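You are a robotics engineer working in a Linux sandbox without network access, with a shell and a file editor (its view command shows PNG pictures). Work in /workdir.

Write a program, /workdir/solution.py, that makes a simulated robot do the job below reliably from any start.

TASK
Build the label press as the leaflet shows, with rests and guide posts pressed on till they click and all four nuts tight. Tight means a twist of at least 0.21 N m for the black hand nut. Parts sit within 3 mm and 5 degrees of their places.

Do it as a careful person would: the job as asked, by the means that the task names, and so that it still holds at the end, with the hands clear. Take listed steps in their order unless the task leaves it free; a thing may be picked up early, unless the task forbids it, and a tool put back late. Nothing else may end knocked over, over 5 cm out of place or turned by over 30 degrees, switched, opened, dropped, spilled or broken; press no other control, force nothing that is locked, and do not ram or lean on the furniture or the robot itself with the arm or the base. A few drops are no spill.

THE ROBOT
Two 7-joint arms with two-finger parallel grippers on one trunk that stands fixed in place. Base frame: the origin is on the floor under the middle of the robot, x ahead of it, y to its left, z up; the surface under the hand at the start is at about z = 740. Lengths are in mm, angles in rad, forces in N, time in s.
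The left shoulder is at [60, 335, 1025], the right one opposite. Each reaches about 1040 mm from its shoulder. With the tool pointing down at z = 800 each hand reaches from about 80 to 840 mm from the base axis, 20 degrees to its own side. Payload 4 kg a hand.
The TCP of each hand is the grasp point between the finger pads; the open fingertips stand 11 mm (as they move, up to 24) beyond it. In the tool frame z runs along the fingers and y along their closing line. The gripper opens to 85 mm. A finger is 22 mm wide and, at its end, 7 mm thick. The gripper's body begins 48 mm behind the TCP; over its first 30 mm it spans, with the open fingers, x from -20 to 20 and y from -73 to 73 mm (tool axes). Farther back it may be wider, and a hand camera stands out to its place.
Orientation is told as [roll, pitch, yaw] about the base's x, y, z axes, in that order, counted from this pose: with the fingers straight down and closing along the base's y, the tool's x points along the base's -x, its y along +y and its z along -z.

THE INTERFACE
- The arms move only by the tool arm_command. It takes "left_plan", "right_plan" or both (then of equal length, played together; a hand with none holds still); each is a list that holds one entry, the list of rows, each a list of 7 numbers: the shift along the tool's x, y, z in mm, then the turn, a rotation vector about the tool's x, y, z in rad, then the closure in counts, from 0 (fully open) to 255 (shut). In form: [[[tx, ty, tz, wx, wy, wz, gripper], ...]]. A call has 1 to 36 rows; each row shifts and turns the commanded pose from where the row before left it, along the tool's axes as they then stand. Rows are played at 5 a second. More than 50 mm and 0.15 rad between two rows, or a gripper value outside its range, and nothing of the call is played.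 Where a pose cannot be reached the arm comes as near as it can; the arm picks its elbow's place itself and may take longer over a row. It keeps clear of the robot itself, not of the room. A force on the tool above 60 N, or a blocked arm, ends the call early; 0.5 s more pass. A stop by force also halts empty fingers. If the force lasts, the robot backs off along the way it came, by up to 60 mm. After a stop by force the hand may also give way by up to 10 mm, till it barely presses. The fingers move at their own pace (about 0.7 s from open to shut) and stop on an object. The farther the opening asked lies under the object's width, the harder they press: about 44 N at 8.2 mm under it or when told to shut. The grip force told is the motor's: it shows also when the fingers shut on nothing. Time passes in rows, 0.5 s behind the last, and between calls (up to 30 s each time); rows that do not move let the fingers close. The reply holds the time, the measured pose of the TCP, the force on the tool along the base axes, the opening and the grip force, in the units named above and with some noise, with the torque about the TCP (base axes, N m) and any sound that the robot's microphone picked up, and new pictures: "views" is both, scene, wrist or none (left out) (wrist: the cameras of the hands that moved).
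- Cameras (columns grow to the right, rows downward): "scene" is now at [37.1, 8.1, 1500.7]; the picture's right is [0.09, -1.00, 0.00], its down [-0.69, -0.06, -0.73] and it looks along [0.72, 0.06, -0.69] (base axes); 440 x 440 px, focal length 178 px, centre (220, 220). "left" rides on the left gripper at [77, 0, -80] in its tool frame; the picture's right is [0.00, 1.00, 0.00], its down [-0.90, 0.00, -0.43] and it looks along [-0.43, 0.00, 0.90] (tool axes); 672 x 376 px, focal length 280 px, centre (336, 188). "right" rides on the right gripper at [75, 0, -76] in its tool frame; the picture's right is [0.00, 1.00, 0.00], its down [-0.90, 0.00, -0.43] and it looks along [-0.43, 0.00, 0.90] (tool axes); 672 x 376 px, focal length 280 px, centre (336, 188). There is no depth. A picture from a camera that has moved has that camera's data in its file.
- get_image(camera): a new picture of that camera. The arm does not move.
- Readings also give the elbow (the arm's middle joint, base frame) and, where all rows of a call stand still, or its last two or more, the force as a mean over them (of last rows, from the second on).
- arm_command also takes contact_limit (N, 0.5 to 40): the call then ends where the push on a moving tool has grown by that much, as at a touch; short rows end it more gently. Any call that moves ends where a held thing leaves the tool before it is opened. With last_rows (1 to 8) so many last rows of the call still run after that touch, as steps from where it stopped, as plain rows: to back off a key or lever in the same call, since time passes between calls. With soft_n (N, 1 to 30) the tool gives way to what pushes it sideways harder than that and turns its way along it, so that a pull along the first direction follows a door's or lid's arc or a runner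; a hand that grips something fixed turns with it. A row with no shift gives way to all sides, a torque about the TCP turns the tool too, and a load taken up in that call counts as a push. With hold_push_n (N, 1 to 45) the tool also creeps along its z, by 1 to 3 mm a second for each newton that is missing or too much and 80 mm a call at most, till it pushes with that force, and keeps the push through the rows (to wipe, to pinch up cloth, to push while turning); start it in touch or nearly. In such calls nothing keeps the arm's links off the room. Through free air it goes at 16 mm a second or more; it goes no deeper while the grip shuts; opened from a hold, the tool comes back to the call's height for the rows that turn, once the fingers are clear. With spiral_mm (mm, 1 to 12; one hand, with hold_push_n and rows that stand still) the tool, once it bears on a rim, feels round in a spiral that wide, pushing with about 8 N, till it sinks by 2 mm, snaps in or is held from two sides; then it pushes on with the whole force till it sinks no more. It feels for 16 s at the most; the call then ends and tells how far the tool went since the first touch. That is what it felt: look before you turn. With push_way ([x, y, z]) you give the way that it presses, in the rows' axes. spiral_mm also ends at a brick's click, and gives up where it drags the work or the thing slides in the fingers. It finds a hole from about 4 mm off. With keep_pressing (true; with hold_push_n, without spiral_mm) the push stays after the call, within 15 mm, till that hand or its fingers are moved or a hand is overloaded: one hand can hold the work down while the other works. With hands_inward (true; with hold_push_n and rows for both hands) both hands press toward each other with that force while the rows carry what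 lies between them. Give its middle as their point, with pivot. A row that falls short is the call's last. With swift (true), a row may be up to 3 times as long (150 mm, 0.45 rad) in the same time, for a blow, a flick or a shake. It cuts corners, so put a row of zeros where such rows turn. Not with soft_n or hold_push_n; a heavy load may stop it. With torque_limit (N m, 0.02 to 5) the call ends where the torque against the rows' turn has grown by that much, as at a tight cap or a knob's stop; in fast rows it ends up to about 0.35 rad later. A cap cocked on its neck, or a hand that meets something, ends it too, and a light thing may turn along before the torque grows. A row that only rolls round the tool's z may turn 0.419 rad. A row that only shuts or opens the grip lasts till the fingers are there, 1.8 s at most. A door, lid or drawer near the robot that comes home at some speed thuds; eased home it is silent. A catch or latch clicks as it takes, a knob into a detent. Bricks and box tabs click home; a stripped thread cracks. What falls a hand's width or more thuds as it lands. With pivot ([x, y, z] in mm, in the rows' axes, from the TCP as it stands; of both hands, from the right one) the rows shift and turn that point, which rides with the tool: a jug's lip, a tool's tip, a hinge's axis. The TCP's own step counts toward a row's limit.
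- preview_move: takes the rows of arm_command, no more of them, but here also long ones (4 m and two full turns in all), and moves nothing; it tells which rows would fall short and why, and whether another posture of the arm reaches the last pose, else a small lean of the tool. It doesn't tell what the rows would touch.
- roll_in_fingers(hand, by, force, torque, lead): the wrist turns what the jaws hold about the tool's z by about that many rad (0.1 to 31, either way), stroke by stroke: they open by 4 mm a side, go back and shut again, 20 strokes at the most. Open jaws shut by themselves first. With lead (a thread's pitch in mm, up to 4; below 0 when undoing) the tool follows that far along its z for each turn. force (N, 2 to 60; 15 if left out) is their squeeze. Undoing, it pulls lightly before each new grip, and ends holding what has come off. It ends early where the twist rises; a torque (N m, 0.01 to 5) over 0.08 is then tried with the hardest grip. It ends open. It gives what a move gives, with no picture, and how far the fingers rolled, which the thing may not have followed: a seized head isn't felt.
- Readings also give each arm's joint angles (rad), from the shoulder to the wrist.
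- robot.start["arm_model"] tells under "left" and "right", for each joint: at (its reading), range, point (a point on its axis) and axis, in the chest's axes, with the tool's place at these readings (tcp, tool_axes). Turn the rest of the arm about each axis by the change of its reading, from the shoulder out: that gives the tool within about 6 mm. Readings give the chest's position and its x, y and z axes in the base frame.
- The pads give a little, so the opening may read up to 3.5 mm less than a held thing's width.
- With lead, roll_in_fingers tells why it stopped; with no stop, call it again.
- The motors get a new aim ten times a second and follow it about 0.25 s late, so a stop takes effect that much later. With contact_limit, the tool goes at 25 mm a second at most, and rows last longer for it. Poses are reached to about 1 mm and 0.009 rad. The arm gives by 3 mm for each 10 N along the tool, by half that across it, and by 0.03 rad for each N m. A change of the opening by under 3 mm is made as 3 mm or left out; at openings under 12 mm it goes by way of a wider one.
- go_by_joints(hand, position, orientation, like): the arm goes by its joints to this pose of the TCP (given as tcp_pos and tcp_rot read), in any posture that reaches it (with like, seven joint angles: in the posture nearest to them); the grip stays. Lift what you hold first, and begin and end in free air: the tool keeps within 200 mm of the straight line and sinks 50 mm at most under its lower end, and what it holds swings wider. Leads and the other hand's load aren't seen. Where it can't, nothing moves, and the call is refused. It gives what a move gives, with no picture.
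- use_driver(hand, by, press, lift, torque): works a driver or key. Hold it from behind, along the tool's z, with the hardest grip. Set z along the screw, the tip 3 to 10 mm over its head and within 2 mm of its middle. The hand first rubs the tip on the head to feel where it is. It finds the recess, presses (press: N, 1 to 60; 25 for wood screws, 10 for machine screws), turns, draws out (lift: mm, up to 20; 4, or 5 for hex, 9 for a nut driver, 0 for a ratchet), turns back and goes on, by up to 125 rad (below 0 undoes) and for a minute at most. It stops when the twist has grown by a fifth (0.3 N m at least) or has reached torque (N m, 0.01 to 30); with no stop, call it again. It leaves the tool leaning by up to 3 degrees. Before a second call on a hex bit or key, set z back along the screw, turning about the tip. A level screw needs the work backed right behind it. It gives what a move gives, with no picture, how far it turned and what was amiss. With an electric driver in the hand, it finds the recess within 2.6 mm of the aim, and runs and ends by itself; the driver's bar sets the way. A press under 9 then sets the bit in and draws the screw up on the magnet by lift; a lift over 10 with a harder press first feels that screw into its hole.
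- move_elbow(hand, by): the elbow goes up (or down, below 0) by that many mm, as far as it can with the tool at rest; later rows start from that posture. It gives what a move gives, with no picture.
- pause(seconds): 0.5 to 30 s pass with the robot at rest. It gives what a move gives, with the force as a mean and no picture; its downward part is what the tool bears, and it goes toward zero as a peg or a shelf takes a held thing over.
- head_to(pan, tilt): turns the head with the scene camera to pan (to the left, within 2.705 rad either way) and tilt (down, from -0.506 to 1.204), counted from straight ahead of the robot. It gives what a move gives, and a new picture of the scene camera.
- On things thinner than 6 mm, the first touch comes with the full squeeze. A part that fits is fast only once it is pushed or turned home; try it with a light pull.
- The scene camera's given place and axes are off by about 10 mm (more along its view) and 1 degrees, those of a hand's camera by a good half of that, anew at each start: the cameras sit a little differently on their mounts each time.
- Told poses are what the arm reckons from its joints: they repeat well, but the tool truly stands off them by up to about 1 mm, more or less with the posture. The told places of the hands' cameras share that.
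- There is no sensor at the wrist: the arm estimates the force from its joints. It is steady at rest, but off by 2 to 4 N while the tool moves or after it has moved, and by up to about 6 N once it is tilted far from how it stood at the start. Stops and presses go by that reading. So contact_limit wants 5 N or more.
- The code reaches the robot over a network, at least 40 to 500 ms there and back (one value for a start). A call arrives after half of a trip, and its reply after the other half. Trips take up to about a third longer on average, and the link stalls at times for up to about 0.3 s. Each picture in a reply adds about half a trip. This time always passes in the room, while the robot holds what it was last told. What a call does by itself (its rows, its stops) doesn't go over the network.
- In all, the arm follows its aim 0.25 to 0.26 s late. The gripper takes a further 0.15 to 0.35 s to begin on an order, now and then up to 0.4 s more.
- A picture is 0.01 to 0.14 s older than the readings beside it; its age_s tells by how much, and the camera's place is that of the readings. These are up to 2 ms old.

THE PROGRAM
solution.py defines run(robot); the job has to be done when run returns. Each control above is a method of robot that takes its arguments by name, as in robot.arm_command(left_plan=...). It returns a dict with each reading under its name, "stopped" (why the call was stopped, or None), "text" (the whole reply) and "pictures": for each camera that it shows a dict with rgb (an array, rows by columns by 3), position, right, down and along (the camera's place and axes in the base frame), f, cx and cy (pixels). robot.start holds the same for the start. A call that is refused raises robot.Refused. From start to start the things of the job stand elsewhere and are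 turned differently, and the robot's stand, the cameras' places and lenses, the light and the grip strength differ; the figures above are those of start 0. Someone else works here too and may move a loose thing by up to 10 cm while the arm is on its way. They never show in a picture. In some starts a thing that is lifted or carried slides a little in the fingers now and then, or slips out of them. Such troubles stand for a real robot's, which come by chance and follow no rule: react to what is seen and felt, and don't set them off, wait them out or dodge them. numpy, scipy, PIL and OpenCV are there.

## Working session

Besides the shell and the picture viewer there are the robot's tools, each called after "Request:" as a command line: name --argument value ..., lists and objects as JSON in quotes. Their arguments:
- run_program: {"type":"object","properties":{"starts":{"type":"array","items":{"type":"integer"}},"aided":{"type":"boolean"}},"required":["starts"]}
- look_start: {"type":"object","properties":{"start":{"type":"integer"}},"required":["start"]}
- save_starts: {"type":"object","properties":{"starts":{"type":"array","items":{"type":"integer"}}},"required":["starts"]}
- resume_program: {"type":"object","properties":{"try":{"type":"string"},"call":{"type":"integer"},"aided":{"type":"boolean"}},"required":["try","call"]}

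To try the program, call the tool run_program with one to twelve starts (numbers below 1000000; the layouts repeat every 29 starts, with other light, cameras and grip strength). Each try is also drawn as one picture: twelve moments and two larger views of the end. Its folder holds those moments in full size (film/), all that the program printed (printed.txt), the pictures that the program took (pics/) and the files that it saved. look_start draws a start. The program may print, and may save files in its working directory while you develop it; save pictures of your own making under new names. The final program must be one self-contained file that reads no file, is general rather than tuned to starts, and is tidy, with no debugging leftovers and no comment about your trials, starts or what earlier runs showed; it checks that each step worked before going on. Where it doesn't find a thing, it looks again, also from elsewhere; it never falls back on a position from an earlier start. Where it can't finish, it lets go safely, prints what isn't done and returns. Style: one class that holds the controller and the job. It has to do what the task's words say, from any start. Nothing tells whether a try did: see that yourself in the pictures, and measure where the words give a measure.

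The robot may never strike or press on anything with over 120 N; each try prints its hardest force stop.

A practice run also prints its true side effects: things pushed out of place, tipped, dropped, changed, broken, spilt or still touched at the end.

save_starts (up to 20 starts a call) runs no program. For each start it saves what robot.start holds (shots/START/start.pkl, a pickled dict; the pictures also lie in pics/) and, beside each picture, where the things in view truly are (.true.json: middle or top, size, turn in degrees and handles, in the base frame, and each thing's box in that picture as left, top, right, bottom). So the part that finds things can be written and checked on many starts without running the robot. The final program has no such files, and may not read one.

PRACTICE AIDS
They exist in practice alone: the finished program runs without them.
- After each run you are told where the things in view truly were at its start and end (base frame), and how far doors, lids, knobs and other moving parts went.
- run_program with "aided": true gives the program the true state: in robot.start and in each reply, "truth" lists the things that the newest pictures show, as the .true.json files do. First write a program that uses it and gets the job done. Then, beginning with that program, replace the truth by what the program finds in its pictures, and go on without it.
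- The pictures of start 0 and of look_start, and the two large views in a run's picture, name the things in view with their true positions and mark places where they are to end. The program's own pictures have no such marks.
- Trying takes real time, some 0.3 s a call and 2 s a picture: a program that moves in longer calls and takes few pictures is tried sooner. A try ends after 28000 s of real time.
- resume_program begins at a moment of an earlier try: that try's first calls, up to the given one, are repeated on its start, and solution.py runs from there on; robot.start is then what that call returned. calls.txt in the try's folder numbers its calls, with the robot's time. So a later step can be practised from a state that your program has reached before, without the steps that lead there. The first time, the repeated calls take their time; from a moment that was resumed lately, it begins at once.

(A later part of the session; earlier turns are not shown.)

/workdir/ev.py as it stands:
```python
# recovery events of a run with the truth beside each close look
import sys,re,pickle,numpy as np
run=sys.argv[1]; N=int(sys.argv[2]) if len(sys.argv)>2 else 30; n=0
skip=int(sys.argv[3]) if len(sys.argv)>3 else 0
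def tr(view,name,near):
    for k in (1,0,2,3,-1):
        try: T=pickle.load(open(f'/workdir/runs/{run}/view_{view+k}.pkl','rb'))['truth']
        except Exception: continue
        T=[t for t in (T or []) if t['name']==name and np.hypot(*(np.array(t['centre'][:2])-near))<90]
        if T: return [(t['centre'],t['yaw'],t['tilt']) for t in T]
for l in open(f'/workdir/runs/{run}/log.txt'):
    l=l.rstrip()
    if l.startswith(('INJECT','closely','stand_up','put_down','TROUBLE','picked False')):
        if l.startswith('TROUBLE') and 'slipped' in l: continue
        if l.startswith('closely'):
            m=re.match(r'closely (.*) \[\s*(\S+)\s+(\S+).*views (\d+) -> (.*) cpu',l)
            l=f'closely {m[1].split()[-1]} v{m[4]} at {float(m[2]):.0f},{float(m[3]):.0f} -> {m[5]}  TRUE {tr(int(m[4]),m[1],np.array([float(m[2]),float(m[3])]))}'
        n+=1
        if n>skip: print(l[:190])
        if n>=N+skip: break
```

Request:
run_program --starts '[212,213,214,215,216,217,218,219,220,221,222,223]' --aided true

```text
start 212: the program ran to its end; ended at 1631 s after 555 calls; force stops 0; side effects: none; picture: runs/045_start212/film.png
truly, at the start (base frame, mm): press board middle [773.0, 11.0, 776.0], turned -103.0 degrees; white platen middle [626.0, 268.0, 745.0], turned -108.0 degrees; hinge bar middle [860.0, -326.0, 759.0], turned -97.0 degrees; printing screen middle [798.0, 332.0, 750.0], turned -98.0 degrees; brass strip middle [547.0, -21.0, 745.0], turned -91.0 degrees; blue bearing block middle [752.0, -185.0, 750.0], turned -83.0 degrees; yellow bearing top middle [762.0, -294.0, 747.0], turned -89.0 degrees; blue bearing block middle [765.0, -231.0, 750.0], turned -84.0 degrees; yellow bearing top middle [716.0, -367.0, 747.0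], turned -50.0 degrees; red rubber rest middle [622.0, 358.0, 746.0], turned -79.0 degrees; red rubber rest middle [541.0, 290.0, 746.0], turned -96.0 degrees; white guide post middle [574.0, 82.0, 755.0], turned -100.0 degrees; white guide post middle [654.0, -177.0, 755.0], turned -107.0 degrees; black hand nut middle [568.0, -179.0, 748.0], turned -91.0 degrees; black hand nut middle [607.0, -278.0, 748.0], turned -90.0 degrees; black hand nut middle [598.0, -338.0, 748.0], turned -120.0 degrees
truly, at the end (base frame, mm): press board middle [608.0, 0.0, 776.0], turned -90.0 degrees; white platen middle [577.0, 0.0, 771.0], turned -90.0 degrees; hinge bar middle [774.0, -73.0, 751.0], turned -92.0 degrees; printing screen middle [798.0, 332.0, 750.0], turned -98.0 degrees; brass strip middle [558.0, 240.0, 745.0], turned -90.0 degrees; blue bearing block middle [693.0, 111.0, 776.0], turned -90.0 degrees; yellow bearing top middle [762.0, -294.0, 747.0], turned -89.0 degrees; blue bearing block middle [692.0, -113.0, 776.0], turned -90.0 degrees; yellow bearing top middle [716.0, -367.0, 747.0], turned -50.0 degrees; red rubber rest middle [513.0, -60.0, 772.0], turned -171.0 degrees; red rubber rest middle [513.0, 60.0, 772.0], turned 37.0 degrees; white guide post middle [538.0, 106.0, 781.0], turned -47.0 degrees; white guide post middle [537.0, -105.0, 781.0], turned -94.0 degrees; black hand nut middle [568.0, -179.0, 748.0], turned -91.0 degrees; black hand nut middle [607.0, -278.0, 748.0], turned -90.0 degrees; black hand nut middle [598.0, -338.0, 748.0], turned -120.0 degrees
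TROUBLE step 2 RuntimeError('the red rubber rest slipped out of the fingers')
A mishap: the red rubber rest slipped out of the fingers.
TROUBLE step 3 RuntimeError('the red rubber rest slipped out of the fingers')
A mishap: the red rubber rest slipped out of the fingers.
TROUBLE step 4 RuntimeError('the white guide post slipped out of the fingers')
A mishap: the white guide post slipped out of the fingers.
TROUBLE step 6 RuntimeError('the brass strip slipped out of the fingers')
A mishap: the brass strip slipped out of the fingers.
TROUBLE step 6 RuntimeError('the blue bearing block slipped out of the fingers')
A mishap: the blue bearing block slipped out of the fingers.
TROUBLE step 8 RuntimeError('the hinge bar slipped out of the fingers')
A mishap: the hinge bar slipped out of the fingers.
TROUBLE step 8 RuntimeError('a hinge bar lies where it cannot be gripped')
A mishap: a hinge bar lies where it cannot be gripped.
TROUBLE step 8 RuntimeError('a hinge bar lies where it cannot be gripped')
GIVEN UP 'a hinge bar lies where it cannot be gripped'
Stopped: 'a hinge bar lies where it cannot be gripped'. Not done: fit a hinge bar, fit a yellow bearing top, fit a yellow bearing top, fit a black hand nut, fit a black hand nut, fit a printing screen, fit a brass strip, fit a black hand nut, fit a black hand nut, slide the press back.
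calls 555 t 1631.10

start 213: the program ran to its end; ended at 2462 s after 630 calls; force stops 0; side effects: none; picture: runs/045_start213/film.png
truly, at the start (base frame, mm): press board middle [760.0, 3.0, 776.0], turned -88.0 degrees; white platen middle [576.0, 235.0, 745.0], turned -76.0 degrees; hinge bar middle [851.0, -324.0, 759.0], turned -93.0 degrees; printing screen middle [791.0, 276.0, 750.0], turned -77.0 degrees; brass strip middle [542.0, 23.0, 745.0], turned -92.0 degrees; blue bearing block middle [766.0, -187.0, 750.0], turned -108.0 degrees; yellow bearing top middle [719.0, -340.0, 747.0], turned -93.0 degrees; blue bearing block middle [752.0, -274.0, 750.0], turned -100.0 degrees; yellow bearing top middle [728.0, -394.0, 747.0], turned -76.0 degrees; red rubber rest middle [581.0, 331.0, 746.0], turned -81.0 degrees; red rubber rest middle [641.0, 390.0, 746.0], turned -68.0 degrees; white guide post middle [565.0, 133.0, 755.0], turned -117.0 degrees; white guide post middle [566.0, -188.0, 755.0], turned -112.0 degrees; black hand nut middle [676.0, -180.0, 748.0], turned -99.0 degrees; black hand nut middle [668.0, -288.0, 748.0], turned -69.0 degrees; black hand nut middle [588.0, -315.0, 748.0], turned -57.0 degrees
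truly, at the end (base frame, mm): press board middle [760.0, 3.0, 776.0], turned -89.0 degrees; hinge bar middle [832.0, 6.0, 799.0], turned -89.0 degrees; printing screen middle [749.0, 4.0, 788.0], turned -89.0 degrees; brass strip middle [827.0, 6.0, 801.0], turned -89.0 degrees; blue bearing block middle [849.0, -106.0, 776.0], turned -89.0 degrees; yellow bearing top middle [842.0, 117.0, 793.0], turned -89.0 degrees; blue bearing block middle [843.0, 118.0, 776.0], turned -89.0 degrees; yellow bearing top middle [849.0, -106.0, 793.0], turned -89.0 degrees; white guide post middle [688.0, 107.0, 781.0], turned -134.0 degrees; white guide post middle [693.0, -104.0, 781.0], turned -86.0 degrees; black hand nut middle [863.0, 117.0, 808.0], turned -114.0 degrees; black hand nut middle [829.0, -49.0, 814.0], turned -71.0 degrees; black hand nut middle [869.0, -106.0, 808.0], turned -72.0 degrees; black hand nut middle [826.0, 61.0, 814.0], turned -89.0 degrees
TROUBLE step 4 RuntimeError('the white guide post slipped out of the fingers')
A mishap: the white guide post slipped out of the fingers.
TROUBLE step 6 RuntimeError('the blue bearing block slipped out of the fingers')
A mishap: the blue bearing block slipped out of the fingers.
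TROUBLE step 10 RuntimeError('the yellow bearing top slipped out of the fingers')
A mishap: the yellow bearing top slipped out of the fingers.
TROUBLE step 12 RuntimeError('the black hand nut slipped out of the fingers')
A mishap: the black hand nut slipped out of the fingers.
TROUBLE step 14 RuntimeError('the brass strip slipped out of the fingers')
A mishap: the brass strip slipped out of the fingers.
TROUBLE step 16 RuntimeError('the black hand nut slipped out of the fingers')
A mishap: the black hand nut slipped out of the fingers.
The press is built.
calls 630 t 2461.40

start 214: the program ran to its end; ended at 3489 s after 1089 calls; force stops 0; side effects: none; picture: runs/045_start214/film.png
truly, at the start (base frame, mm): press board middle [769.0, 0.0, 776.0], turned -86.0 degrees; white platen middle [595.0, 249.0, 745.0], turned -65.0 degrees; hinge bar middle [855.0, -322.0, 759.0], turned -92.0 degrees; printing screen middle [785.0, 339.0, 750.0], turned -79.0 degrees; brass strip middle [545.0, -34.0, 745.0], turned -89.0 degrees; blue bearing block middle [731.0, -208.0, 750.0], turned -67.0 degrees; yellow bearing top middle [721.0, -331.0, 747.0], turned -89.0 degrees; blue bearing block middle [761.0, -271.0, 750.0], turned -70.0 degrees; yellow bearing top middle [760.0, -421.0, 747.0], turned -101.0 degrees; red rubber rest middle [562.0, 366.0, 746.0], turned -106.0 degrees; red rubber rest middle [575.0, 421.0, 746.0], turned -105.0 degrees; white guide post middle [609.0, 75.0, 755.0], turned -82.0 degrees; white guide post middle [566.0, -137.0, 755.0], turned -108.0 degrees; black hand nut middle [654.0, -216.0, 748.0], turned -84.0 degrees; black hand nut middle [602.0, -244.0, 748.0], turned -107.0 degrees; black hand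 nut middle [593.0, -345.0, 748.0], turned -91.0 degrees
truly, at the end (base frame, mm): press board middle [820.0, 69.0, 776.0], turned -84.0 degrees; hinge bar middle [892.0, 77.0, 799.0], turned -84.0 degrees; printing screen middle [809.0, 68.0, 788.0], turned -84.0 degrees; brass strip middle [888.0, 76.0, 801.0], turned -84.0 degrees; blue bearing block middle [893.0, 189.0, 776.0], turned -84.0 degrees; yellow bearing top middle [916.0, -33.0, 793.0], turned 96.0 degrees; blue bearing block middle [917.0, -33.0, 776.0], turned -84.0 degrees; yellow bearing top middle [893.0, 190.0, 793.0], turned -84.0 degrees; white guide post middle [740.0, 167.0, 781.0], turned -71.0 degrees; white guide post middle [762.0, -43.0, 781.0], turned 23.0 degrees; black hand nut middle [914.0, 192.0, 808.0], turned -14.0 degrees; black hand nut middle [892.0, 22.0, 814.0], turned -115.0 degrees; black hand nut middle [938.0, -31.0, 808.0], turned -99.0 degrees; black hand nut middle [881.0, 132.0, 814.0], turned -116.0 degrees
TROUBLE step 0 RuntimeError('the left camera could not be calibrated')
A mishap: the left camera could not be calibrated.
TROUBLE step 1 RuntimeError('the white platen slipped out of the fingers')
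A mishap: the white platen slipped out of the fingers.
TROUBLE step 3 RuntimeError('the red rubber rest slipped out of the fingers')
A mishap: the red rubber rest slipped out of the fingers.
TROUBLE step 3 RuntimeError('the red rubber rest slipped out of the fingers')
A mishap: the red rubber rest slipped out of the fingers.
TROUBLE step 3 RuntimeError('the red rubber rest slipped out of the fingers')
A mishap: the red rubber rest slipped out of the fingers.
TROUBLE step 4 RuntimeError('the white guide post slipped out of the fingers')
A mishap: the white guide post slipped out of the fingers.
TROUBLE step 6 RuntimeError('the blue bearing block is not in the fingers as it should be')
A mishap: the blue bearing block is not in the fingers as it should be.
TROUBLE step 6 RuntimeError('the blue bearing block slipped out of the fingers')
A mishap: the blue bearing block slipped out of the fingers.
TROUBLE step 9 RuntimeError('the yellow bearing top slipped out of the fingers')
A mishap: the yellow bearing top slipped out of the fingers.
solution.py:1830: UserWarning: Gimbal lock detected. Setting third angle to zero since it is not possible to uniquely determine all angles.
  with open('log.txt','a') as f: f.write(' '.join(_fmt(x) for x in a)+'\n')
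TROUBLE step 10 RuntimeError('the yellow bearing top slipped out of the fingers')
A mishap: the yellow bearing top slipped out of the fingers.
TROUBLE step 12 RuntimeError('the black hand nut slipped out of the fingers')
A mishap: the black hand nut slipped out of the fingers.
TROUBLE step 14 RuntimeError('the brass strip slipped out of the fingers')
A mishap: the brass strip slipped out of the fingers.
TROUBLE step 16 RuntimeError('the black hand nut slipped out of the fingers')
A mishap: the black hand nut slipped out of the fingers.
The press is built.
calls 1089 t 3488.80

start 215: the program ran to its end; ended at 2348 s after 623 calls; force stops 0; side effects: none; picture: runs/045_start215/film.png
truly, at the start (base frame, mm): press board middle [788.0, 5.0, 776.0], turned -90.0 degrees; white platen middle [597.0, 261.0, 745.0], turned -84.0 degrees; hinge bar middle [842.0, -277.0, 759.0], turned -88.0 degrees; printing screen middle [789.0, 302.0, 750.0], turned -92.0 degrees; brass strip middle [604.0, -35.0, 745.0], turned -72.0 degrees; blue bearing block middle [730.0, -195.0, 750.0], turned -114.0 degrees; yellow bearing top middle [759.0, -324.0, 747.0], turned -79.0 degrees; blue bearing block middle [729.0, -264.0, 750.0], turned -87.0 degrees; yellow bearing top middle [716.0, -380.0, 747.0], turned -74.0 degrees; red rubber rest middle [658.0, 238.0, 746.0], turned -120.0 degrees; red rubber rest middle [587.0, 372.0, 746.0], turned -89.0 degrees; white guide post middle [659.0, 185.0, 755.0], turned -79.0 degrees; white guide post middle [650.0, -164.0, 755.0], turned -109.0 degrees; black hand nut middle [600.0, -199.0, 748.0], turned -71.0 degrees; black hand nut middle [650.0, -274.0, 748.0], turned -108.0 degrees; black hand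 nut middle [560.0, -314.0, 748.0], turned -95.0 degrees
truly, at the end (base frame, mm): press board middle [788.0, 5.0, 776.0], turned -90.0 degrees; hinge bar middle [860.0, 5.0, 799.0], turned -90.0 degrees; printing screen middle [777.0, 5.0, 788.0], turned -90.0 degrees; brass strip middle [856.0, 4.0, 801.0], turned -90.0 degrees; blue bearing block middle [873.0, -107.0, 776.0], turned -90.0 degrees; yellow bearing top middle [873.0, 117.0, 793.0], turned -90.0 degrees; blue bearing block middle [874.0, 117.0, 776.0], turned -90.0 degrees; yellow bearing top middle [873.0, -107.0, 793.0], turned -90.0 degrees; white guide post middle [718.0, 110.0, 781.0], turned -85.0 degrees; white guide post middle [718.0, -101.0, 781.0], turned -54.0 degrees; black hand nut middle [894.0, -107.0, 808.0], turned -105.0 degrees; black hand nut middle [894.0, 117.0, 808.0], turned -105.0 degrees; black hand nut middle [855.0, -50.0, 814.0], turned -88.0 degrees; black hand nut middle [855.0, 60.0, 814.0], turned -81.0 degrees
TROUBLE step 1 RuntimeError('the white platen slipped out of the fingers')
A mishap: the white platen slipped out of the fingers.
TROUBLE step 3 RuntimeError('the red rubber rest slipped out of the fingers')
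A mishap: the red rubber rest slipped out of the fingers.
TROUBLE step 5 RuntimeError('the white guide post slipped out of the fingers')
A mishap: the white guide post slipped out of the fingers.
TROUBLE step 7 RuntimeError('the blue bearing block slipped out of the fingers')
A mishap: the blue bearing block slipped out of the fingers.
TROUBLE step 14 RuntimeError('the brass strip slipped out of the fingers')
A mishap: the brass strip slipped out of the fingers.
TROUBLE step 15 RuntimeError('the black hand nut slipped out of the fingers')
A mishap: the black hand nut slipped out of the fingers.
The press is built.
calls 623 t 2347.80

start 216: the program ran to its end; ended at 2524 s after 750 calls; force stops 0; side effects: none; picture: runs/045_start216/film.png
truly, at the start (base frame, mm): press board middle [756.0, -17.0, 776.0], turned -88.0 degrees; white platen middle [576.0, 227.0, 745.0], turned -100.0 degrees; hinge bar middle [886.0, -324.0, 759.0], turned -67.0 degrees; printing screen middle [780.0, 291.0, 750.0], turned -98.0 degrees; brass strip middle [568.0, 6.0, 745.0], turned -98.0 degrees; blue bearing block middle [725.0, -195.0, 750.0], turned -72.0 degrees; yellow bearing top middle [739.0, -332.0, 747.0], turned -81.0 degrees; blue bearing block middle [718.0, -279.0, 750.0], turned -96.0 degrees; yellow bearing top middle [760.0, -394.0, 747.0], turned -88.0 degrees; red rubber rest middle [544.0, 311.0, 746.0], turned -79.0 degrees; red rubber rest middle [627.0, 429.0, 746.0], turned -128.0 degrees; white guide post middle [603.0, 129.0, 755.0], turned -85.0 degrees; white guide post middle [599.0, -136.0, 755.0], turned -74.0 degrees; black hand nut middle [627.0, -214.0, 748.0], turned -109.0 degrees; black hand nut middle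 [559.0, -189.0, 748.0], turned -83.0 degrees; black hand nut middle [563.0, -334.0, 748.0], turned -87.0 degrees
truly, at the end (base frame, mm): press board middle [753.0, -17.0, 776.0], turned -87.0 degrees; hinge bar middle [826.0, -13.0, 799.0], turned -87.0 degrees; printing screen middle [743.0, -17.0, 788.0], turned -87.0 degrees; brass strip middle [821.0, -13.0, 801.0], turned -87.0 degrees; blue bearing block middle [832.0, 100.0, 776.0], turned 93.0 degrees; yellow bearing top middle [845.0, -124.0, 793.0], turned -87.0 degrees; blue bearing block middle [845.0, -124.0, 776.0], turned -87.0 degrees; yellow bearing top middle [832.0, 100.0, 793.0], turned -87.0 degrees; white guide post middle [678.0, 85.0, 781.0], turned -100.0 degrees; white guide post middle [690.0, -126.0, 781.0], turned -60.0 degrees; black hand nut middle [853.0, 101.0, 808.0], turned -102.0 degrees; black hand nut middle [866.0, -122.0, 808.0], turned -108.0 degrees; black hand nut middle [824.0, -68.0, 814.0], turned 16.0 degrees; black hand nut middle [817.0, 42.0, 814.0], turned -71.0 degrees
TROUBLE step 1 RuntimeError('the white platen slipped out of the fingers')
A mishap: the white platen slipped out of the fingers.
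TROUBLE step 4 RuntimeError('the white guide post slipped out of the fingers')
A mishap: the white guide post slipped out of the fingers.
TROUBLE step 6 RuntimeError('the blue bearing block slipped out of the fingers')
A mishap: the blue bearing block slipped out of the fingers.
TROUBLE step 10 RuntimeError('the yellow bearing top slipped out of the fingers')
A mishap: the yellow bearing top slipped out of the fingers.
TROUBLE step 11 RuntimeError('the black hand nut slipped out of the fingers')
A mishap: the black hand nut slipped out of the fingers.
TROUBLE step 12 RuntimeError('the black hand nut slipped out of the fingers')
A mishap: the black hand nut slipped out of the fingers.
TROUBLE step 13 RuntimeError('the printing screen slipped out of the fingers')
A mishap: the printing screen slipped out of the fingers.
TROUBLE step 14 RuntimeError('the brass strip slipped out of the fingers')
A mishap: the brass strip slipped out of the fingers.
TROUBLE step 15 RuntimeError('the black hand nut slipped out of the fingers')
A mishap: the black hand nut slipped out of the fingers.
The press is built.
calls 750 t 2524.20

start 217: the program ran to its end; ended at 2893 s after 810 calls; force stops 0; side effects: none; picture: runs/045_start217/film.png
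truly, at the start (base frame, mm): press board middle [751.0, -7.0, 776.0], turned -80.0 degrees; white platen middle [612.0, 230.0, 745.0], turned -98.0 degrees; hinge bar middle [856.0, -334.0, 759.0], turned -86.0 degrees; printing screen middle [787.0, 316.0, 750.0], turned -91.0 degrees; brass strip middle [553.0, -10.0, 745.0], turned -79.0 degrees; blue bearing block middle [750.0, -215.0, 750.0], turned -92.0 degrees; yellow bearing top middle [758.0, -314.0, 747.0], turned -80.0 degrees; blue bearing block middle [739.0, -258.0, 750.0], turned -84.0 degrees; yellow bearing top middle [727.0, -421.0, 747.0], turned -89.0 degrees; red rubber rest middle [636.0, 326.0, 746.0], turned -82.0 degrees; red rubber rest middle [639.0, 411.0, 746.0], turned -99.0 degrees; white guide post middle [551.0, 130.0, 755.0], turned -92.0 degrees; white guide post middle [682.0, -211.0, 755.0], turned -81.0 degrees; black hand nut middle [599.0, -212.0, 748.0], turned -67.0 degrees; black hand nut middle [620.0, -264.0, 748.0], turned -83.0 degrees; black hand nut middle [651.0, -316.0, 748.0], turned -81.0 degrees
truly, at the end (base frame, mm): press board middle [751.0, -7.0, 776.0], turned -80.0 degrees; hinge bar middle [822.0, 5.0, 799.0], turned -80.0 degrees; printing screen middle [740.0, -9.0, 788.0], turned -80.0 degrees; brass strip middle [818.0, 5.0, 801.0], turned -80.0 degrees; blue bearing block middle [816.0, 118.0, 776.0], turned -80.0 degrees; yellow bearing top middle [855.0, -103.0, 793.0], turned -80.0 degrees; blue bearing block middle [855.0, -102.0, 776.0], turned -80.0 degrees; yellow bearing top middle [816.0, 117.0, 793.0], turned -80.0 degrees; white guide post middle [700.0, -123.0, 781.0], turned 144.0 degrees; white guide post middle [664.0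, 84.0, 781.0], turned -62.0 degrees; black hand nut middle [836.0, 121.0, 808.0], turned -53.0 degrees; black hand nut middle [808.0, 58.0, 814.0], turned -94.0 degrees; black hand nut middle [875.0, -100.0, 808.0], turned -83.0 degrees; black hand nut middle [827.0, -50.0, 814.0], turned -95.0 degrees
TROUBLE step 5 RuntimeError('the white guide post slipped out of the fingers')
A mishap: the white guide post slipped out of the fingers.
TROUBLE step 6 RuntimeError('the blue bearing block slipped out of the fingers')
A mishap: the blue bearing block slipped out of the fingers.
TROUBLE step 7 RuntimeError('the blue bearing block slipped out of the fingers')
A mishap: the blue bearing block slipped out of the fingers.
TROUBLE step 10 RuntimeError('the yellow bearing top slipped out of the fingers')
A mishap: the yellow bearing top slipped out of the fingers.
solution.py:1830: UserWarning: Gimbal lock detected. Setting third angle to zero since it is not possible to uniquely determine all angles.
  with open('log.txt','a') as f: f.write(' '.join(_fmt(x) for x in a)+'\n')
TROUBLE step 13 RuntimeError('the printing screen slipped out of the fingers')
A mishap: the printing screen slipped out of the fingers.
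TROUBLE step 14 RuntimeError('the brass strip slipped out of the fingers')
A mishap: the brass strip slipped out of the fingers.
TROUBLE step 16 RuntimeError('the black hand nut slipped out of the fingers')
A mishap: the black hand nut slipped out of the fingers.
The press is built.
calls 810 t 2893.30

start 218: the program ran to its end; ended at 2628 s after 787 calls; force stops 0; side effects: none; picture: runs/045_start218/film.png
truly, at the start (base frame, mm): press board middle [793.0, 1.0, 776.0], turned -85.0 degrees; white platen middle [599.0, 243.0, 745.0], turned -63.0 degrees; hinge bar middle [863.0, -347.0, 759.0], turned -75.0 degrees; printing screen middle [796.0, 302.0, 750.0], turned -99.0 degrees; brass strip middle [587.0, -23.0, 745.0], turned -94.0 degrees; blue bearing block middle [761.0, -180.0, 750.0], turned -100.0 degrees; yellow bearing top middle [732.0, -317.0, 747.0], turned -90.0 degrees; blue bearing block middle [752.0, -248.0, 750.0], turned -70.0 degrees; yellow bearing top middle [734.0, -385.0, 747.0], turned -101.0 degrees; red rubber rest middle [570.0, 326.0, 746.0], turned -85.0 degrees; red rubber rest middle [652.0, 356.0, 746.0], turned -112.0 degrees; white guide post middle [542.0, 158.0, 755.0], turned -110.0 degrees; white guide post middle [634.0, -148.0, 755.0], turned -93.0 degrees; black hand nut middle [596.0, -191.0, 748.0], turned -102.0 degrees; black hand nut middle [668.0, -228.0, 748.0], turned -69.0 degrees; black hand nut middle [601.0, -338.0, 748.0], turned -115.0 degrees
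truly, at the end (base frame, mm): press board middle [791.0, 2.0, 776.0], turned -84.0 degrees; hinge bar middle [862.0, 9.0, 799.0], turned -84.0 degrees; printing screen middle [779.0, 1.0, 788.0], turned -84.0 degrees; brass strip middle [858.0, 9.0, 801.0], turned -84.0 degrees; blue bearing block middle [887.0, -101.0, 776.0], turned -84.0 degrees; yellow bearing top middle [886.0, -101.0, 793.0], turned -84.0 degrees; blue bearing block middle [864.0, 121.0, 776.0], turned -84.0 degrees; yellow bearing top middle [863.0, 122.0, 793.0], turned -84.0 degrees; white guide post middle [732.0, -110.0, 781.0], turned -146.0 degrees; white guide post middle [710.0, 100.0, 781.0], turned -72.0 degrees; black hand nut middle [851.0, 64.0, 814.0], turned 48.0 degrees; black hand nut middle [885.0, 124.0, 808.0], turned -72.0 degrees; black hand nut middle [908.0, -99.0, 808.0], turned -124.0 degrees; black hand nut middle [863.0, -46.0, 814.0], turned -52.0 degrees
TROUBLE step 1 RuntimeError('the white platen slipped out of the fingers')
A mishap: the white platen slipped out of the fingers.
TROUBLE step 4 RuntimeError('the white guide post slipped out of the fingers')
A mishap: the white guide post slipped out of the fingers.
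TROUBLE step 7 RuntimeError('the blue bearing block slipped out of the fingers')
A mishap: the blue bearing block slipped out of the fingers.
TROUBLE step 9 RuntimeError('the yellow bearing top slipped out of the fingers')
A mishap: the yellow bearing top slipped out of the fingers.
TROUBLE step 10 RuntimeError('the yellow bearing top slipped out of the fingers')
A mishap: the yellow bearing top slipped out of the fingers.
TROUBLE step 11 RuntimeError('the black hand nut slipped out of the fingers')
A mishap: the black hand nut slipped out of the fingers.
TROUBLE step 13 RuntimeError('the printing screen slipped out of the fingers')
A mishap: the printing screen slipped out of the fingers.
TROUBLE step 14 RuntimeError('the brass strip slipped out of the fingers')
A mishap: the brass strip slipped out of the fingers.
TROUBLE step 16 RuntimeError('the black hand nut slipped out of the fingers')
A mishap: the black hand nut slipped out of the fingers.
The press is built.
calls 787 t 2627.90

start 219: the program ran to its end; ended at 2180 s after 667 calls; force stops 0; side effects: none; picture: runs/045_start219/film.png
truly, at the start (base frame, mm): press board middle [759.0, -3.0, 776.0], turned -77.0 degrees; white platen middle [631.0, 246.0, 745.0], turned -84.0 degrees; hinge bar middle [836.0, -310.0, 759.0], turned -96.0 degrees; printing screen middle [783.0, 272.0, 750.0], turned -89.0 degrees; brass strip middle [541.0, 33.0, 745.0], turned -89.0 degrees; blue bearing block middle [723.0, -190.0, 750.0], turned -93.0 degrees; yellow bearing top middle [747.0, -331.0, 747.0], turned -114.0 degrees; blue bearing block middle [734.0, -269.0, 750.0], turned -80.0 degrees; yellow bearing top middle [718.0, -419.0, 747.0], turned -107.0 degrees; red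 rubber rest middle [548.0, 256.0, 746.0], turned -63.0 degrees; red rubber rest middle [656.0, 392.0, 746.0], turned -76.0 degrees; white guide post middle [578.0, 81.0, 755.0], turned -101.0 degrees; white guide post middle [556.0, -115.0, 755.0], turned -113.0 degrees; black hand nut middle [654.0, -212.0, 748.0], turned -77.0 degrees; black hand nut middle [626.0, -280.0, 748.0], turned -75.0 degrees; black hand nut middle [562.0, -281.0, 748.0], turned -113.0 degrees
truly, at the end (base frame, mm): press board middle [756.0, -4.0, 776.0], turned -76.0 degrees; hinge bar middle [827.0, 13.0, 799.0], turned -76.0 degrees; printing screen middle [746.0, -7.0, 788.0], turned -76.0 degrees; brass strip middle [823.0, 11.0, 801.0], turned -76.0 degrees; blue bearing block middle [867.0, -92.0, 776.0], turned -76.0 degrees; yellow bearing top middle [867.0, -92.0, 793.0], turned -76.0 degrees; blue bearing block middle [812.0, 125.0, 776.0], turned -75.0 degrees; yellow bearing top middle [812.0, 125.0, 793.0], turned -75.0 degrees; white guide post middle [715.0, -124.0, 781.0], turned -106.0 degrees; white guide post middle [662.0, 80.0, 781.0], turned -92.0 degrees; black hand nut middle [831.0, 130.0, 808.0], turned 18.0 degrees; black hand nut middle [887.0, -87.0, 808.0], turned -75.0 degrees; black hand nut middle [836.0, -41.0, 814.0], turned -98.0 degrees; black hand nut middle [808.0, 65.0, 814.0], turned -63.0 degrees
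TROUBLE step 4 RuntimeError('the white guide post slipped out of the fingers')
A mishap: the white guide post slipped out of the fingers.
TROUBLE step 5 RuntimeError('the white guide post slipped out of the fingers')
A mishap: the white guide post slipped out of the fingers.
TROUBLE step 9 RuntimeError('the yellow bearing top slipped out of the fingers')
A mishap: the yellow bearing top slipped out of the fingers.
TROUBLE step 11 RuntimeError('the black hand nut slipped out of the fingers')
A mishap: the black hand nut slipped out of the fingers.
TROUBLE step 12 RuntimeError('the black hand nut slipped out of the fingers')
A mishap: the black hand nut slipped out of the fingers.
TROUBLE step 13 RuntimeError('the printing screen slipped out of the fingers')
A mishap: the printing screen slipped out of the fingers.
TROUBLE step 14 RuntimeError('the brass strip slipped out of the fingers')
A mishap: the brass strip slipped out of the fingers.
The press is built.
calls 667 t 2180.00

start 220: the program ran to its end; ended at 2726 s after 751 calls; force stops 0; side effects: none; picture: runs/045_start220/film.png
truly, at the start (base frame, mm): press board middle [735.0, -22.0, 776.0], turned -90.0 degrees; white platen middle [597.0, 250.0, 745.0], turned -81.0 degrees; hinge bar middle [873.0, -308.0, 759.0], turned -75.0 degrees; printing screen middle [792.0, 307.0, 750.0], turned -90.0 degrees; brass strip middle [545.0, 17.0, 745.0], turned -86.0 degrees; blue bearing block middle [727.0, -198.0, 750.0], turned -82.0 degrees; yellow bearing top middle [720.0, -332.0, 747.0], turned -85.0 degrees; blue bearing block middle [758.0, -268.0, 750.0], turned -114.0 degrees; yellow bearing top middle [727.0, -394.0, 747.0], turned -76.0 degrees; red rubber rest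 middle [594.0, 371.0, 746.0], turned -123.0 degrees; red rubber rest middle [761.0, 447.0, 746.0], turned -82.0 degrees; white guide post middle [556.0, 161.0, 755.0], turned -60.0 degrees; white guide post middle [661.0, -204.0, 755.0], turned -115.0 degrees; black hand nut middle [598.0, -193.0, 748.0], turned -103.0 degrees; black hand nut middle [654.0, -275.0, 748.0], turned -94.0 degrees; black hand nut middle [582.0, -289.0, 748.0], turned -74.0 degrees
truly, at the end (base frame, mm): press board middle [736.0, -22.0, 776.0], turned -90.0 degrees; hinge bar middle [808.0, -22.0, 799.0], turned -90.0 degrees; printing screen middle [725.0, -22.0, 788.0], turned -90.0 degrees; brass strip middle [803.0, -22.0, 801.0], turned -90.0 degrees; blue bearing block middle [821.0, 90.0, 776.0], turned -90.0 degrees; yellow bearing top middle [821.0, 91.0, 793.0], turned -90.0 degrees; blue bearing block middle [822.0, -134.0, 776.0], turned -90.0 degrees; yellow bearing top middle [822.0, -134.0, 793.0], turned -90.0 degrees; white guide post middle [665.0, 83.0, 781.0], turned -32.0 degrees; white guide post middle [666.0, -128.0, 781.0], turned -120.0 degrees; black hand nut middle [842.0, -134.0, 808.0], turned -111.0 degrees; black hand nut middle [841.0, 90.0, 808.0], turned -77.0 degrees; black hand nut middle [803.0, 33.0, 814.0], turned -104.0 degrees; black hand nut middle [803.0, -77.0, 814.0], turned 177.0 degrees
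TROUBLE step 4 RuntimeError('the white guide post slipped out of the fingers')
A mishap: the white guide post slipped out of the fingers.
TROUBLE step 5 RuntimeError('the white guide post slipped out of the fingers')
A mishap: the white guide post slipped out of the fingers.
TROUBLE step 5 RuntimeError('the white guide post does not sit in its place')
A mishap: the white guide post does not sit in its place.
TROUBLE step 6 RuntimeError('the blue bearing block slipped out of the fingers')
A mishap: the blue bearing block slipped out of the fingers.
TROUBLE step 8 RuntimeError('the hinge bar slipped out of the fingers')
A mishap: the hinge bar slipped out of the fingers.
TROUBLE step 9 RuntimeError('the yellow bearing top slipped out of the fingers')
A mishap: the yellow bearing top slipped out of the fingers.
TROUBLE step 10 RuntimeError('the yellow bearing top slipped out of the fingers')
A mishap: the yellow bearing top slipped out of the fingers.
TROUBLE step 15 RuntimeError('the black hand nut slipped out of the fingers')
A mishap: the black hand nut slipped out of the fingers.
TROUBLE step 16 RuntimeError('the black hand nut slipped out of the fingers')
A mishap: the black hand nut slipped out of the fingers.
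The press is built.
calls 751 t 2725.50

start 221: the program ran to its end; ended at 2861 s after 773 calls; force stops 0; side effects: none; picture: runs/045_start221/film.png
truly, at the start (base frame, mm): press board middle [781.0, 4.0, 776.0], turned -92.0 degrees; white platen middle [617.0, 227.0, 745.0], turned -80.0 degrees; hinge bar middle [820.0, -304.0, 759.0], turned -88.0 degrees; printing screen middle [795.0, 327.0, 750.0], turned -74.0 degrees; brass strip middle [603.0, 29.0, 745.0], turned -97.0 degrees; blue bearing block middle [734.0, -184.0, 750.0], turned -101.0 degrees; yellow bearing top middle [734.0, -319.0, 747.0], turned -90.0 degrees; blue bearing block middle [728.0, -263.0, 750.0], turned -83.0 degrees; yellow bearing top middle [734.0, -384.0, 747.0], turned -67.0 degrees; red rubber rest middle [624.0, 365.0, 746.0], turned -120.0 degrees; red rubber rest middle [552.0, 337.0, 746.0], turned -93.0 degrees; white guide post middle [554.0, 170.0, 755.0], turned -101.0 degrees; white guide post middle [613.0, -144.0, 755.0], turned -121.0 degrees; black hand nut middle [663.0, -171.0, 748.0], turned -68.0 degrees; black hand nut middle [562.0, -265.0, 748.0], turned -92.0 degrees; black hand nut middle [644.0, -344.0, 748.0], turned -74.0 degrees
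truly, at the end (base frame, mm): press board middle [780.0, 4.0, 776.0], turned -93.0 degrees; hinge bar middle [852.0, 1.0, 799.0], turned -93.0 degrees; printing screen middle [768.0, 5.0, 788.0], turned -93.0 degrees; brass strip middle [847.0, 2.0, 801.0], turned -93.0 degrees; blue bearing block middle [859.0, -113.0, 776.0], turned -93.0 degrees; yellow bearing top middle [871.0, 112.0, 793.0], turned -93.0 degrees; blue bearing block middle [871.0, 112.0, 776.0], turned -93.0 degrees; yellow bearing top middle [859.0, -112.0, 793.0], turned -93.0 degrees; white guide post middle [715.0, 112.0, 781.0], turned -103.0 degrees; white guide post middle [705.0, -98.0, 781.0], turned -99.0 degrees; black hand nut middle [891.0, 110.0, 808.0], turned -103.0 degrees; black hand nut middle [850.0, 56.0, 814.0], turned -74.0 degrees; black hand nut middle [844.0, -54.0, 814.0], turned 171.0 degrees; black hand nut middle [880.0, -114.0, 808.0], turned -84.0 degrees
TROUBLE step 1 RuntimeError('the white platen slipped out of the fingers')
A mishap: the white platen slipped out of the fingers.
TROUBLE step 2 RuntimeError('the red rubber rest slipped out of the fingers')
A mishap: the red rubber rest slipped out of the fingers.
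TROUBLE step 5 RuntimeError('the white guide post slipped out of the fingers')
A mishap: the white guide post slipped out of the fingers.
TROUBLE step 6 RuntimeError('the blue bearing block slipped out of the fingers')
A mishap: the blue bearing block slipped out of the fingers.
TROUBLE step 10 RuntimeError('the yellow bearing top slipped out of the fingers')
A mishap: the yellow bearing top slipped out of the fingers.
TROUBLE step 11 RuntimeError('the black hand nut slipped out of the fingers')
A mishap: the black hand nut slipped out of the fingers.
TROUBLE step 15 RuntimeError('the black hand nut slipped out of the fingers')
A mishap: the black hand nut slipped out of the fingers.
TROUBLE step 16 RuntimeError('the black hand nut slipped out of the fingers')
A mishap: the black hand nut slipped out of the fingers.
The press is built.
calls 773 t 2860.60

start 222: the program ran to its end; ended at 2807 s after 818 calls; force stops 0; side effects: none; picture: runs/045_start222/film.png
truly, at the start (base frame, mm): press board middle [786.0, 31.0, 776.0], turned -89.0 degrees; white platen middle [569.0, 227.0, 745.0], turned -75.0 degrees; hinge bar middle [855.0, -312.0, 759.0], turned -75.0 degrees; printing screen middle [788.0, 336.0, 750.0], turned -105.0 degrees; brass strip middle [581.0, -3.0, 745.0], turned -98.0 degrees; blue bearing block middle [739.0, -222.0, 750.0], turned -89.0 degrees; yellow bearing top middle [752.0, -293.0, 747.0], turned -78.0 degrees; blue bearing block middle [750.0, -159.0, 750.0], turned -91.0 degrees; yellow bearing top middle [727.0, -352.0, 747.0], turned -77.0 degrees; red rubber rest middle [613.0, 339.0, 746.0], turned -111.0 degrees; red rubber rest middle [633.0, 447.0, 746.0], turned -123.0 degrees; white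 guide post middle [623.0, 109.0, 755.0], turned -69.0 degrees; white guide post middle [662.0, -227.0, 755.0], turned -69.0 degrees; black hand nut middle [657.0, -182.0, 748.0], turned -91.0 degrees; black hand nut middle [585.0, -181.0, 748.0], turned -96.0 degrees; black hand nut middle [596.0, -251.0, 748.0], turned -107.0 degrees
truly, at the end (base frame, mm): press board middle [785.0, 30.0, 776.0], turned -89.0 degrees; hinge bar middle [857.0, 33.0, 799.0], turned -89.0 degrees; printing screen middle [773.0, 30.0, 788.0], turned -89.0 degrees; brass strip middle [853.0, 32.0, 801.0], turned -89.0 degrees; blue bearing block middle [868.0, 144.0, 776.0], turned -89.0 degrees; yellow bearing top middle [868.0, 144.0, 793.0], turned 91.0 degrees; blue bearing block middle [872.0, -80.0, 776.0], turned 91.0 degrees; yellow bearing top middle [872.0, -79.0, 793.0], turned -88.0 degrees; white guide post middle [712.0, 134.0, 781.0], turned -62.0 degrees; white guide post middle [717.0, -77.0, 781.0], turned -118.0 degrees; black hand nut middle [888.0, 145.0, 808.0], turned -133.0 degrees; black hand nut middle [894.0, -79.0, 808.0], turned -124.0 degrees; black hand nut middle [853.0, -22.0, 814.0], turned 113.0 degrees; black hand nut middle [851.0, 88.0, 814.0], turned -134.0 degrees
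TROUBLE step 5 RuntimeError('the white guide post slipped out of the fingers')
A mishap: the white guide post slipped out of the fingers.
TROUBLE step 6 RuntimeError('the blue bearing block slipped out of the fingers')
A mishap: the blue bearing block slipped out of the fingers.
TROUBLE step 8 RuntimeError('the hinge bar slipped out of the fingers')
A mishap: the hinge bar slipped out of the fingers.
TROUBLE step 9 RuntimeError('the yellow bearing top slipped out of the fingers')
A mishap: the yellow bearing top slipped out of the fingers.
TROUBLE step 14 RuntimeError('the brass strip slipped out of the fingers')
A mishap: the brass strip slipped out of the fingers.
TROUBLE step 15 RuntimeError('the black hand nut slipped out of the fingers')
A mishap: the black hand nut slipped out of the fingers.
The press is built.
calls 818 t 2807.20

start 223: the program ran to its end; ended at 2528 s after 821 calls; force stops 0; side effects: none; picture: runs/045_start223/film.png
truly, at the start (base frame, mm): press board middle [792.0, 20.0, 776.0], turned -88.0 degrees; white platen middle [596.0, 222.0, 745.0], turned -69.0 degrees; hinge bar middle [853.0, -273.0, 759.0], turned -96.0 degrees; printing screen middle [795.0, 318.0, 750.0], turned -73.0 degrees; brass strip middle [547.0, 19.0, 745.0], turned -88.0 degrees; blue bearing block middle [747.0, -178.0, 750.0], turned -70.0 degrees; yellow bearing top middle [720.0, -322.0, 747.0], turned -106.0 degrees; blue bearing block middle [756.0, -244.0, 750.0], turned -98.0 degrees; yellow bearing top middle [743.0, -382.0, 747.0], turned -94.0 degrees; red rubber rest middle [584.0, 311.0, 746.0], turned -66.0 degrees; red rubber rest middle [628.0, 379.0, 746.0], turned -125.0 degrees; white guide post middle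 [570.0, 137.0, 755.0], turned -77.0 degrees; white guide post middle [630.0, -5.0, 755.0], turned -63.0 degrees; black hand nut middle [645.0, -170.0, 748.0], turned -79.0 degrees; black hand nut middle [628.0, -259.0, 748.0], turned -90.0 degrees; black hand nut middle [560.0, -301.0, 748.0], turned -111.0 degrees
truly, at the end (base frame, mm): press board middle [792.0, 19.0, 776.0], turned -88.0 degrees; hinge bar middle [864.0, 23.0, 799.0], turned -88.0 degrees; printing screen middle [781.0, 19.0, 788.0], turned -88.0 degrees; brass strip middle [860.0, 23.0, 801.0], turned -88.0 degrees; blue bearing block middle [874.0, 135.0, 776.0], turned -88.0 degrees; yellow bearing top middle [881.0, -89.0, 793.0], turned -88.0 degrees; blue bearing block middle [881.0, -90.0, 776.0], turned -88.0 degrees; yellow bearing top middle [874.0, 134.0, 793.0], turned -88.0 degrees; white guide post middle [726.0, -89.0, 781.0], turned -107.0 degrees; white guide post middle [719.0, 122.0, 781.0], turned -69.0 degrees; black hand nut middle [895.0, 135.0, 808.0], turned -155.0 degrees; black hand nut middle [858.0, 77.0, 814.0], turned 43.0 degrees; black hand nut middle [902.0, -89.0, 808.0], turned -125.0 degrees; black hand nut middle [861.0, -33.0, 814.0], turned 148.0 degrees
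TROUBLE step 3 RuntimeError('the red rubber rest slipped out of the fingers')
A mishap: the red rubber rest slipped out of the fingers.
TROUBLE step 7 RuntimeError('the blue bearing block slipped out of the fingers')
A mishap: the blue bearing block slipped out of the fingers.
TROUBLE step 8 RuntimeError('the hinge bar slipped out of the fingers')
A mishap: the hinge bar slipped out of the fingers.
TROUBLE step 9 RuntimeError('the yellow bearing top slipped out of the fingers')
A mishap: the yellow bearing top slipped out of the fingers.
TROUBLE step 10 RuntimeError('the yellow bearing top slipped out of the fingers')
A mishap: the yellow bearing top slipped out of the fingers.
TROUBLE step 11 RuntimeError('the black hand nut slipped out of the fingers')
A mishap: the black hand nut slipped out of the fingers.
TROUBLE step 14 RuntimeError('the brass strip slipped out of the fingers')
A mishap: the brass strip slipped out of the fingers.
TROUBLE step 15 RuntimeError('the black hand nut slipped out of the fingers')
A mishap: the black hand nut slipped out of the fingers.
TROUBLE step 16 RuntimeError('the black hand nut slipped out of the fingers')
A mishap: the black hand nut slipped out of the fingers.
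The press is built.
calls 821 t 2528.20
```

```bash
cd /workdir && cp final_a.py solution.py
```

```text
(no output)
```

```bash
cd /workdir; cmp solution.py final_a.py && echo final in place; python3 ev.py 045_start212 200 | grep -A25 'INJECT hinge'; echo; grep -c INJECT runs/045*/log.txt | awk -F: '{s+=$2} END {print s, "injected"}'; python3 ev.py 045_start220 200 | sed -n '1,22p'; echo; python3 ev.py 045_start214 200 | grep -B4 -A8 'not in the fingers'
```

```text
final in place
INJECT hinge bar row 15 of 26
closely bar v140 at 770,-34 -> <768.1 -72.6 756.2 | 0.8 -46.3 -2.5>  TRUE [([774.0, -73.0, 751.0], -92.0, 132)]
stand_up hinge bar <768.1 -72.6 756.2 | 0.8 -46.3 -2.5>
TROUBLE step 8 RuntimeError('a hinge bar lies where it cannot be gripped')
closely bar v146 at 770,-62 -> <767.6 -71.9 755.8 | -0.1 -48.4 -1.8>  TRUE [([774.0, -73.0, 751.0], -92.0, 132)]
stand_up hinge bar <767.6 -71.9 755.8 | -0.1 -48.4 -1.8>
TROUBLE step 8 RuntimeError('a hinge bar lies where it cannot be gripped')

89 injected
INJECT white guide post row 5 of 15
closely post v29 at 598,120 -> <608.2 122.0 749.5 | 90.0 -36.2 -78.5>  TRUE [([593.0, 120.0, 750.0], -78.0, 90)]
stand_up white guide post <608.2 122.0 749.5 | 90.0 -36.2 -78.5>
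put_down white guide post <585.0 -450.0 740.0 | -0.0 0.0 -53.8> right w 18.95 tool <598.4 -450.1 770.4 | -179.7 24.8 0.2>
closely post v35 at 585,-450 -> <585.5 -449.8 740.0 | 0.0 0.0 16.5>  TRUE [([586.0, -450.0, 755.0], -75.0, 0)]
INJECT white guide post row 12 of 14
closely post v45 at 662,-122 -> <665.5 -127.8 765.5 | 0.0 0.0 132.2>  TRUE [([665.0, -127.0, 782.0], -123.0, 0)]
TROUBLE step 5 RuntimeError('the white guide post does not sit in its place')
closely post v56 at 670,-128 -> <645.8 -132.2 765.5 | -0.0 0.0 151.9>  TRUE [([646.0, -132.0, 781.0], -119.0, 0)]
put_down brass strip <560.0 250.0 740.0 | 0.0 0.0 0.0> right w 19 tool <560.2 245.4 769.8 | -179.6 -24.6 89.6>
INJECT blue bearing block row 23 of 25
closely block v71 at 696,111 -> <695.0 110.6 765.5 | 0.0 0.0 -0.0>  TRUE [([695.0, 112.0, 776.0], -90.0, 0)]
INJECT hinge bar row 6 of 26
closely bar v85 at 818,-212 -> <819.0 -212.4 740.0 | 0.0 0.0 14.4>  TRUE [([819.0, -212.0, 759.0], -76.0, 0)]
INJECT yellow bearing top row 19 of 28
closely top v97 at 722,21 -> <732.4 22.8 762.5 | -0.3 42.8 -4.5>  TRUE [([737.0, 24.0, 768.0], -94.0, 43)]
stand_up yellow bearing top <732.4 22.8 762.5 | -0.3 42.8 -4.5>
put_down yellow bearing top <610.0 375.0 762.5 | -0.3 42.8 -0.2> left w 22.22 tool <628.4 375.0 774.6 | -179.9 -12.1 0.0>
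closely top v103 at 610,375 -> <610.7 374.3 740.0 | 0.0 0.0 -179.8>  TRUE [([610.0, 376.0, 747.0], -90.0, 0)]
INJECT yellow bearing top row 3 of 22
closely top v115 at 736,-388 -> <724.7 -391.6 740.0 | -0.0 0.0 13.9>  TRUE [([725.0, -391.0, 747.0], -76.0, 0)]
put_down black hand nut <635.0 200.0 740.0 | 0.0 0.0 45.0> right w 29.50 tool <632.2 197.4 770.0 | 179.7 -25.1 44.9>

closely post v124 at 586,291 -> <584.3 300.2 749.5 | 90.0 -3.5 9.6>  TRUE [([636.0, 350.0, 755.0], -47.0, 0), ([587.0, 285.0, 749.0], 10.0, 90)]
stand_up white guide post <584.3 300.2 749.5 | 90.0 -3.5 9.6>
put_down white guide post <585.0 300.0 740.0 | 0.0 -0.0 13.5> left w 18.96 tool <582.0 319.0 763.3 | 179.1 -64.8 -79.7>
closely post v130 at 585,300 -> <584.3 299.7 740.0 | 0.0 0.0 173.6>  TRUE [([636.0, 350.0, 755.0], -47.0, 0), ([585.0, 300.0, 755.0], 54.0, 0)]
TROUBLE step 6 RuntimeError('the blue bearing block is not in the fingers as it should be')
put_down blue bearing block <635.0 200.0 740.1 | 0.1 -0.1 1.7> right w 22 tool <627.5 199.5 768.8 | -179.5 -25.0 1.5>
closely block v145 at 633,201 -> <633.6 200.7 740.0 | 0.0 0.0 -177.3>  TRUE [([634.0, 200.0, 750.0], -87.0, 0)]
INJECT blue bearing block row 12 of 16
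closely block v152 at 724,114 -> <723.2 114.0 765.5 | 0.0 0.0 179.7>  TRUE [([724.0, 114.0, 776.0], -90.0, 0)]
INJECT yellow bearing top row 9 of 28
closely top v174 at 738,-156 -> <733.7 -170.1 754.0 | 180.0 0.0 75.9>  TRUE [([732.0, -171.0, 747.0], -14.0, 180)]
stand_up yellow bearing top <733.7 -170.1 754.0 | 180.0 0.0 75.9>
put_down yellow bearing top <685.0 -325.0 773.0 | 80.0 90.0 0.0> right w 22.00 tool <682.1 -308.8 781.1 | -179.8 -65.3 -80.2>
```

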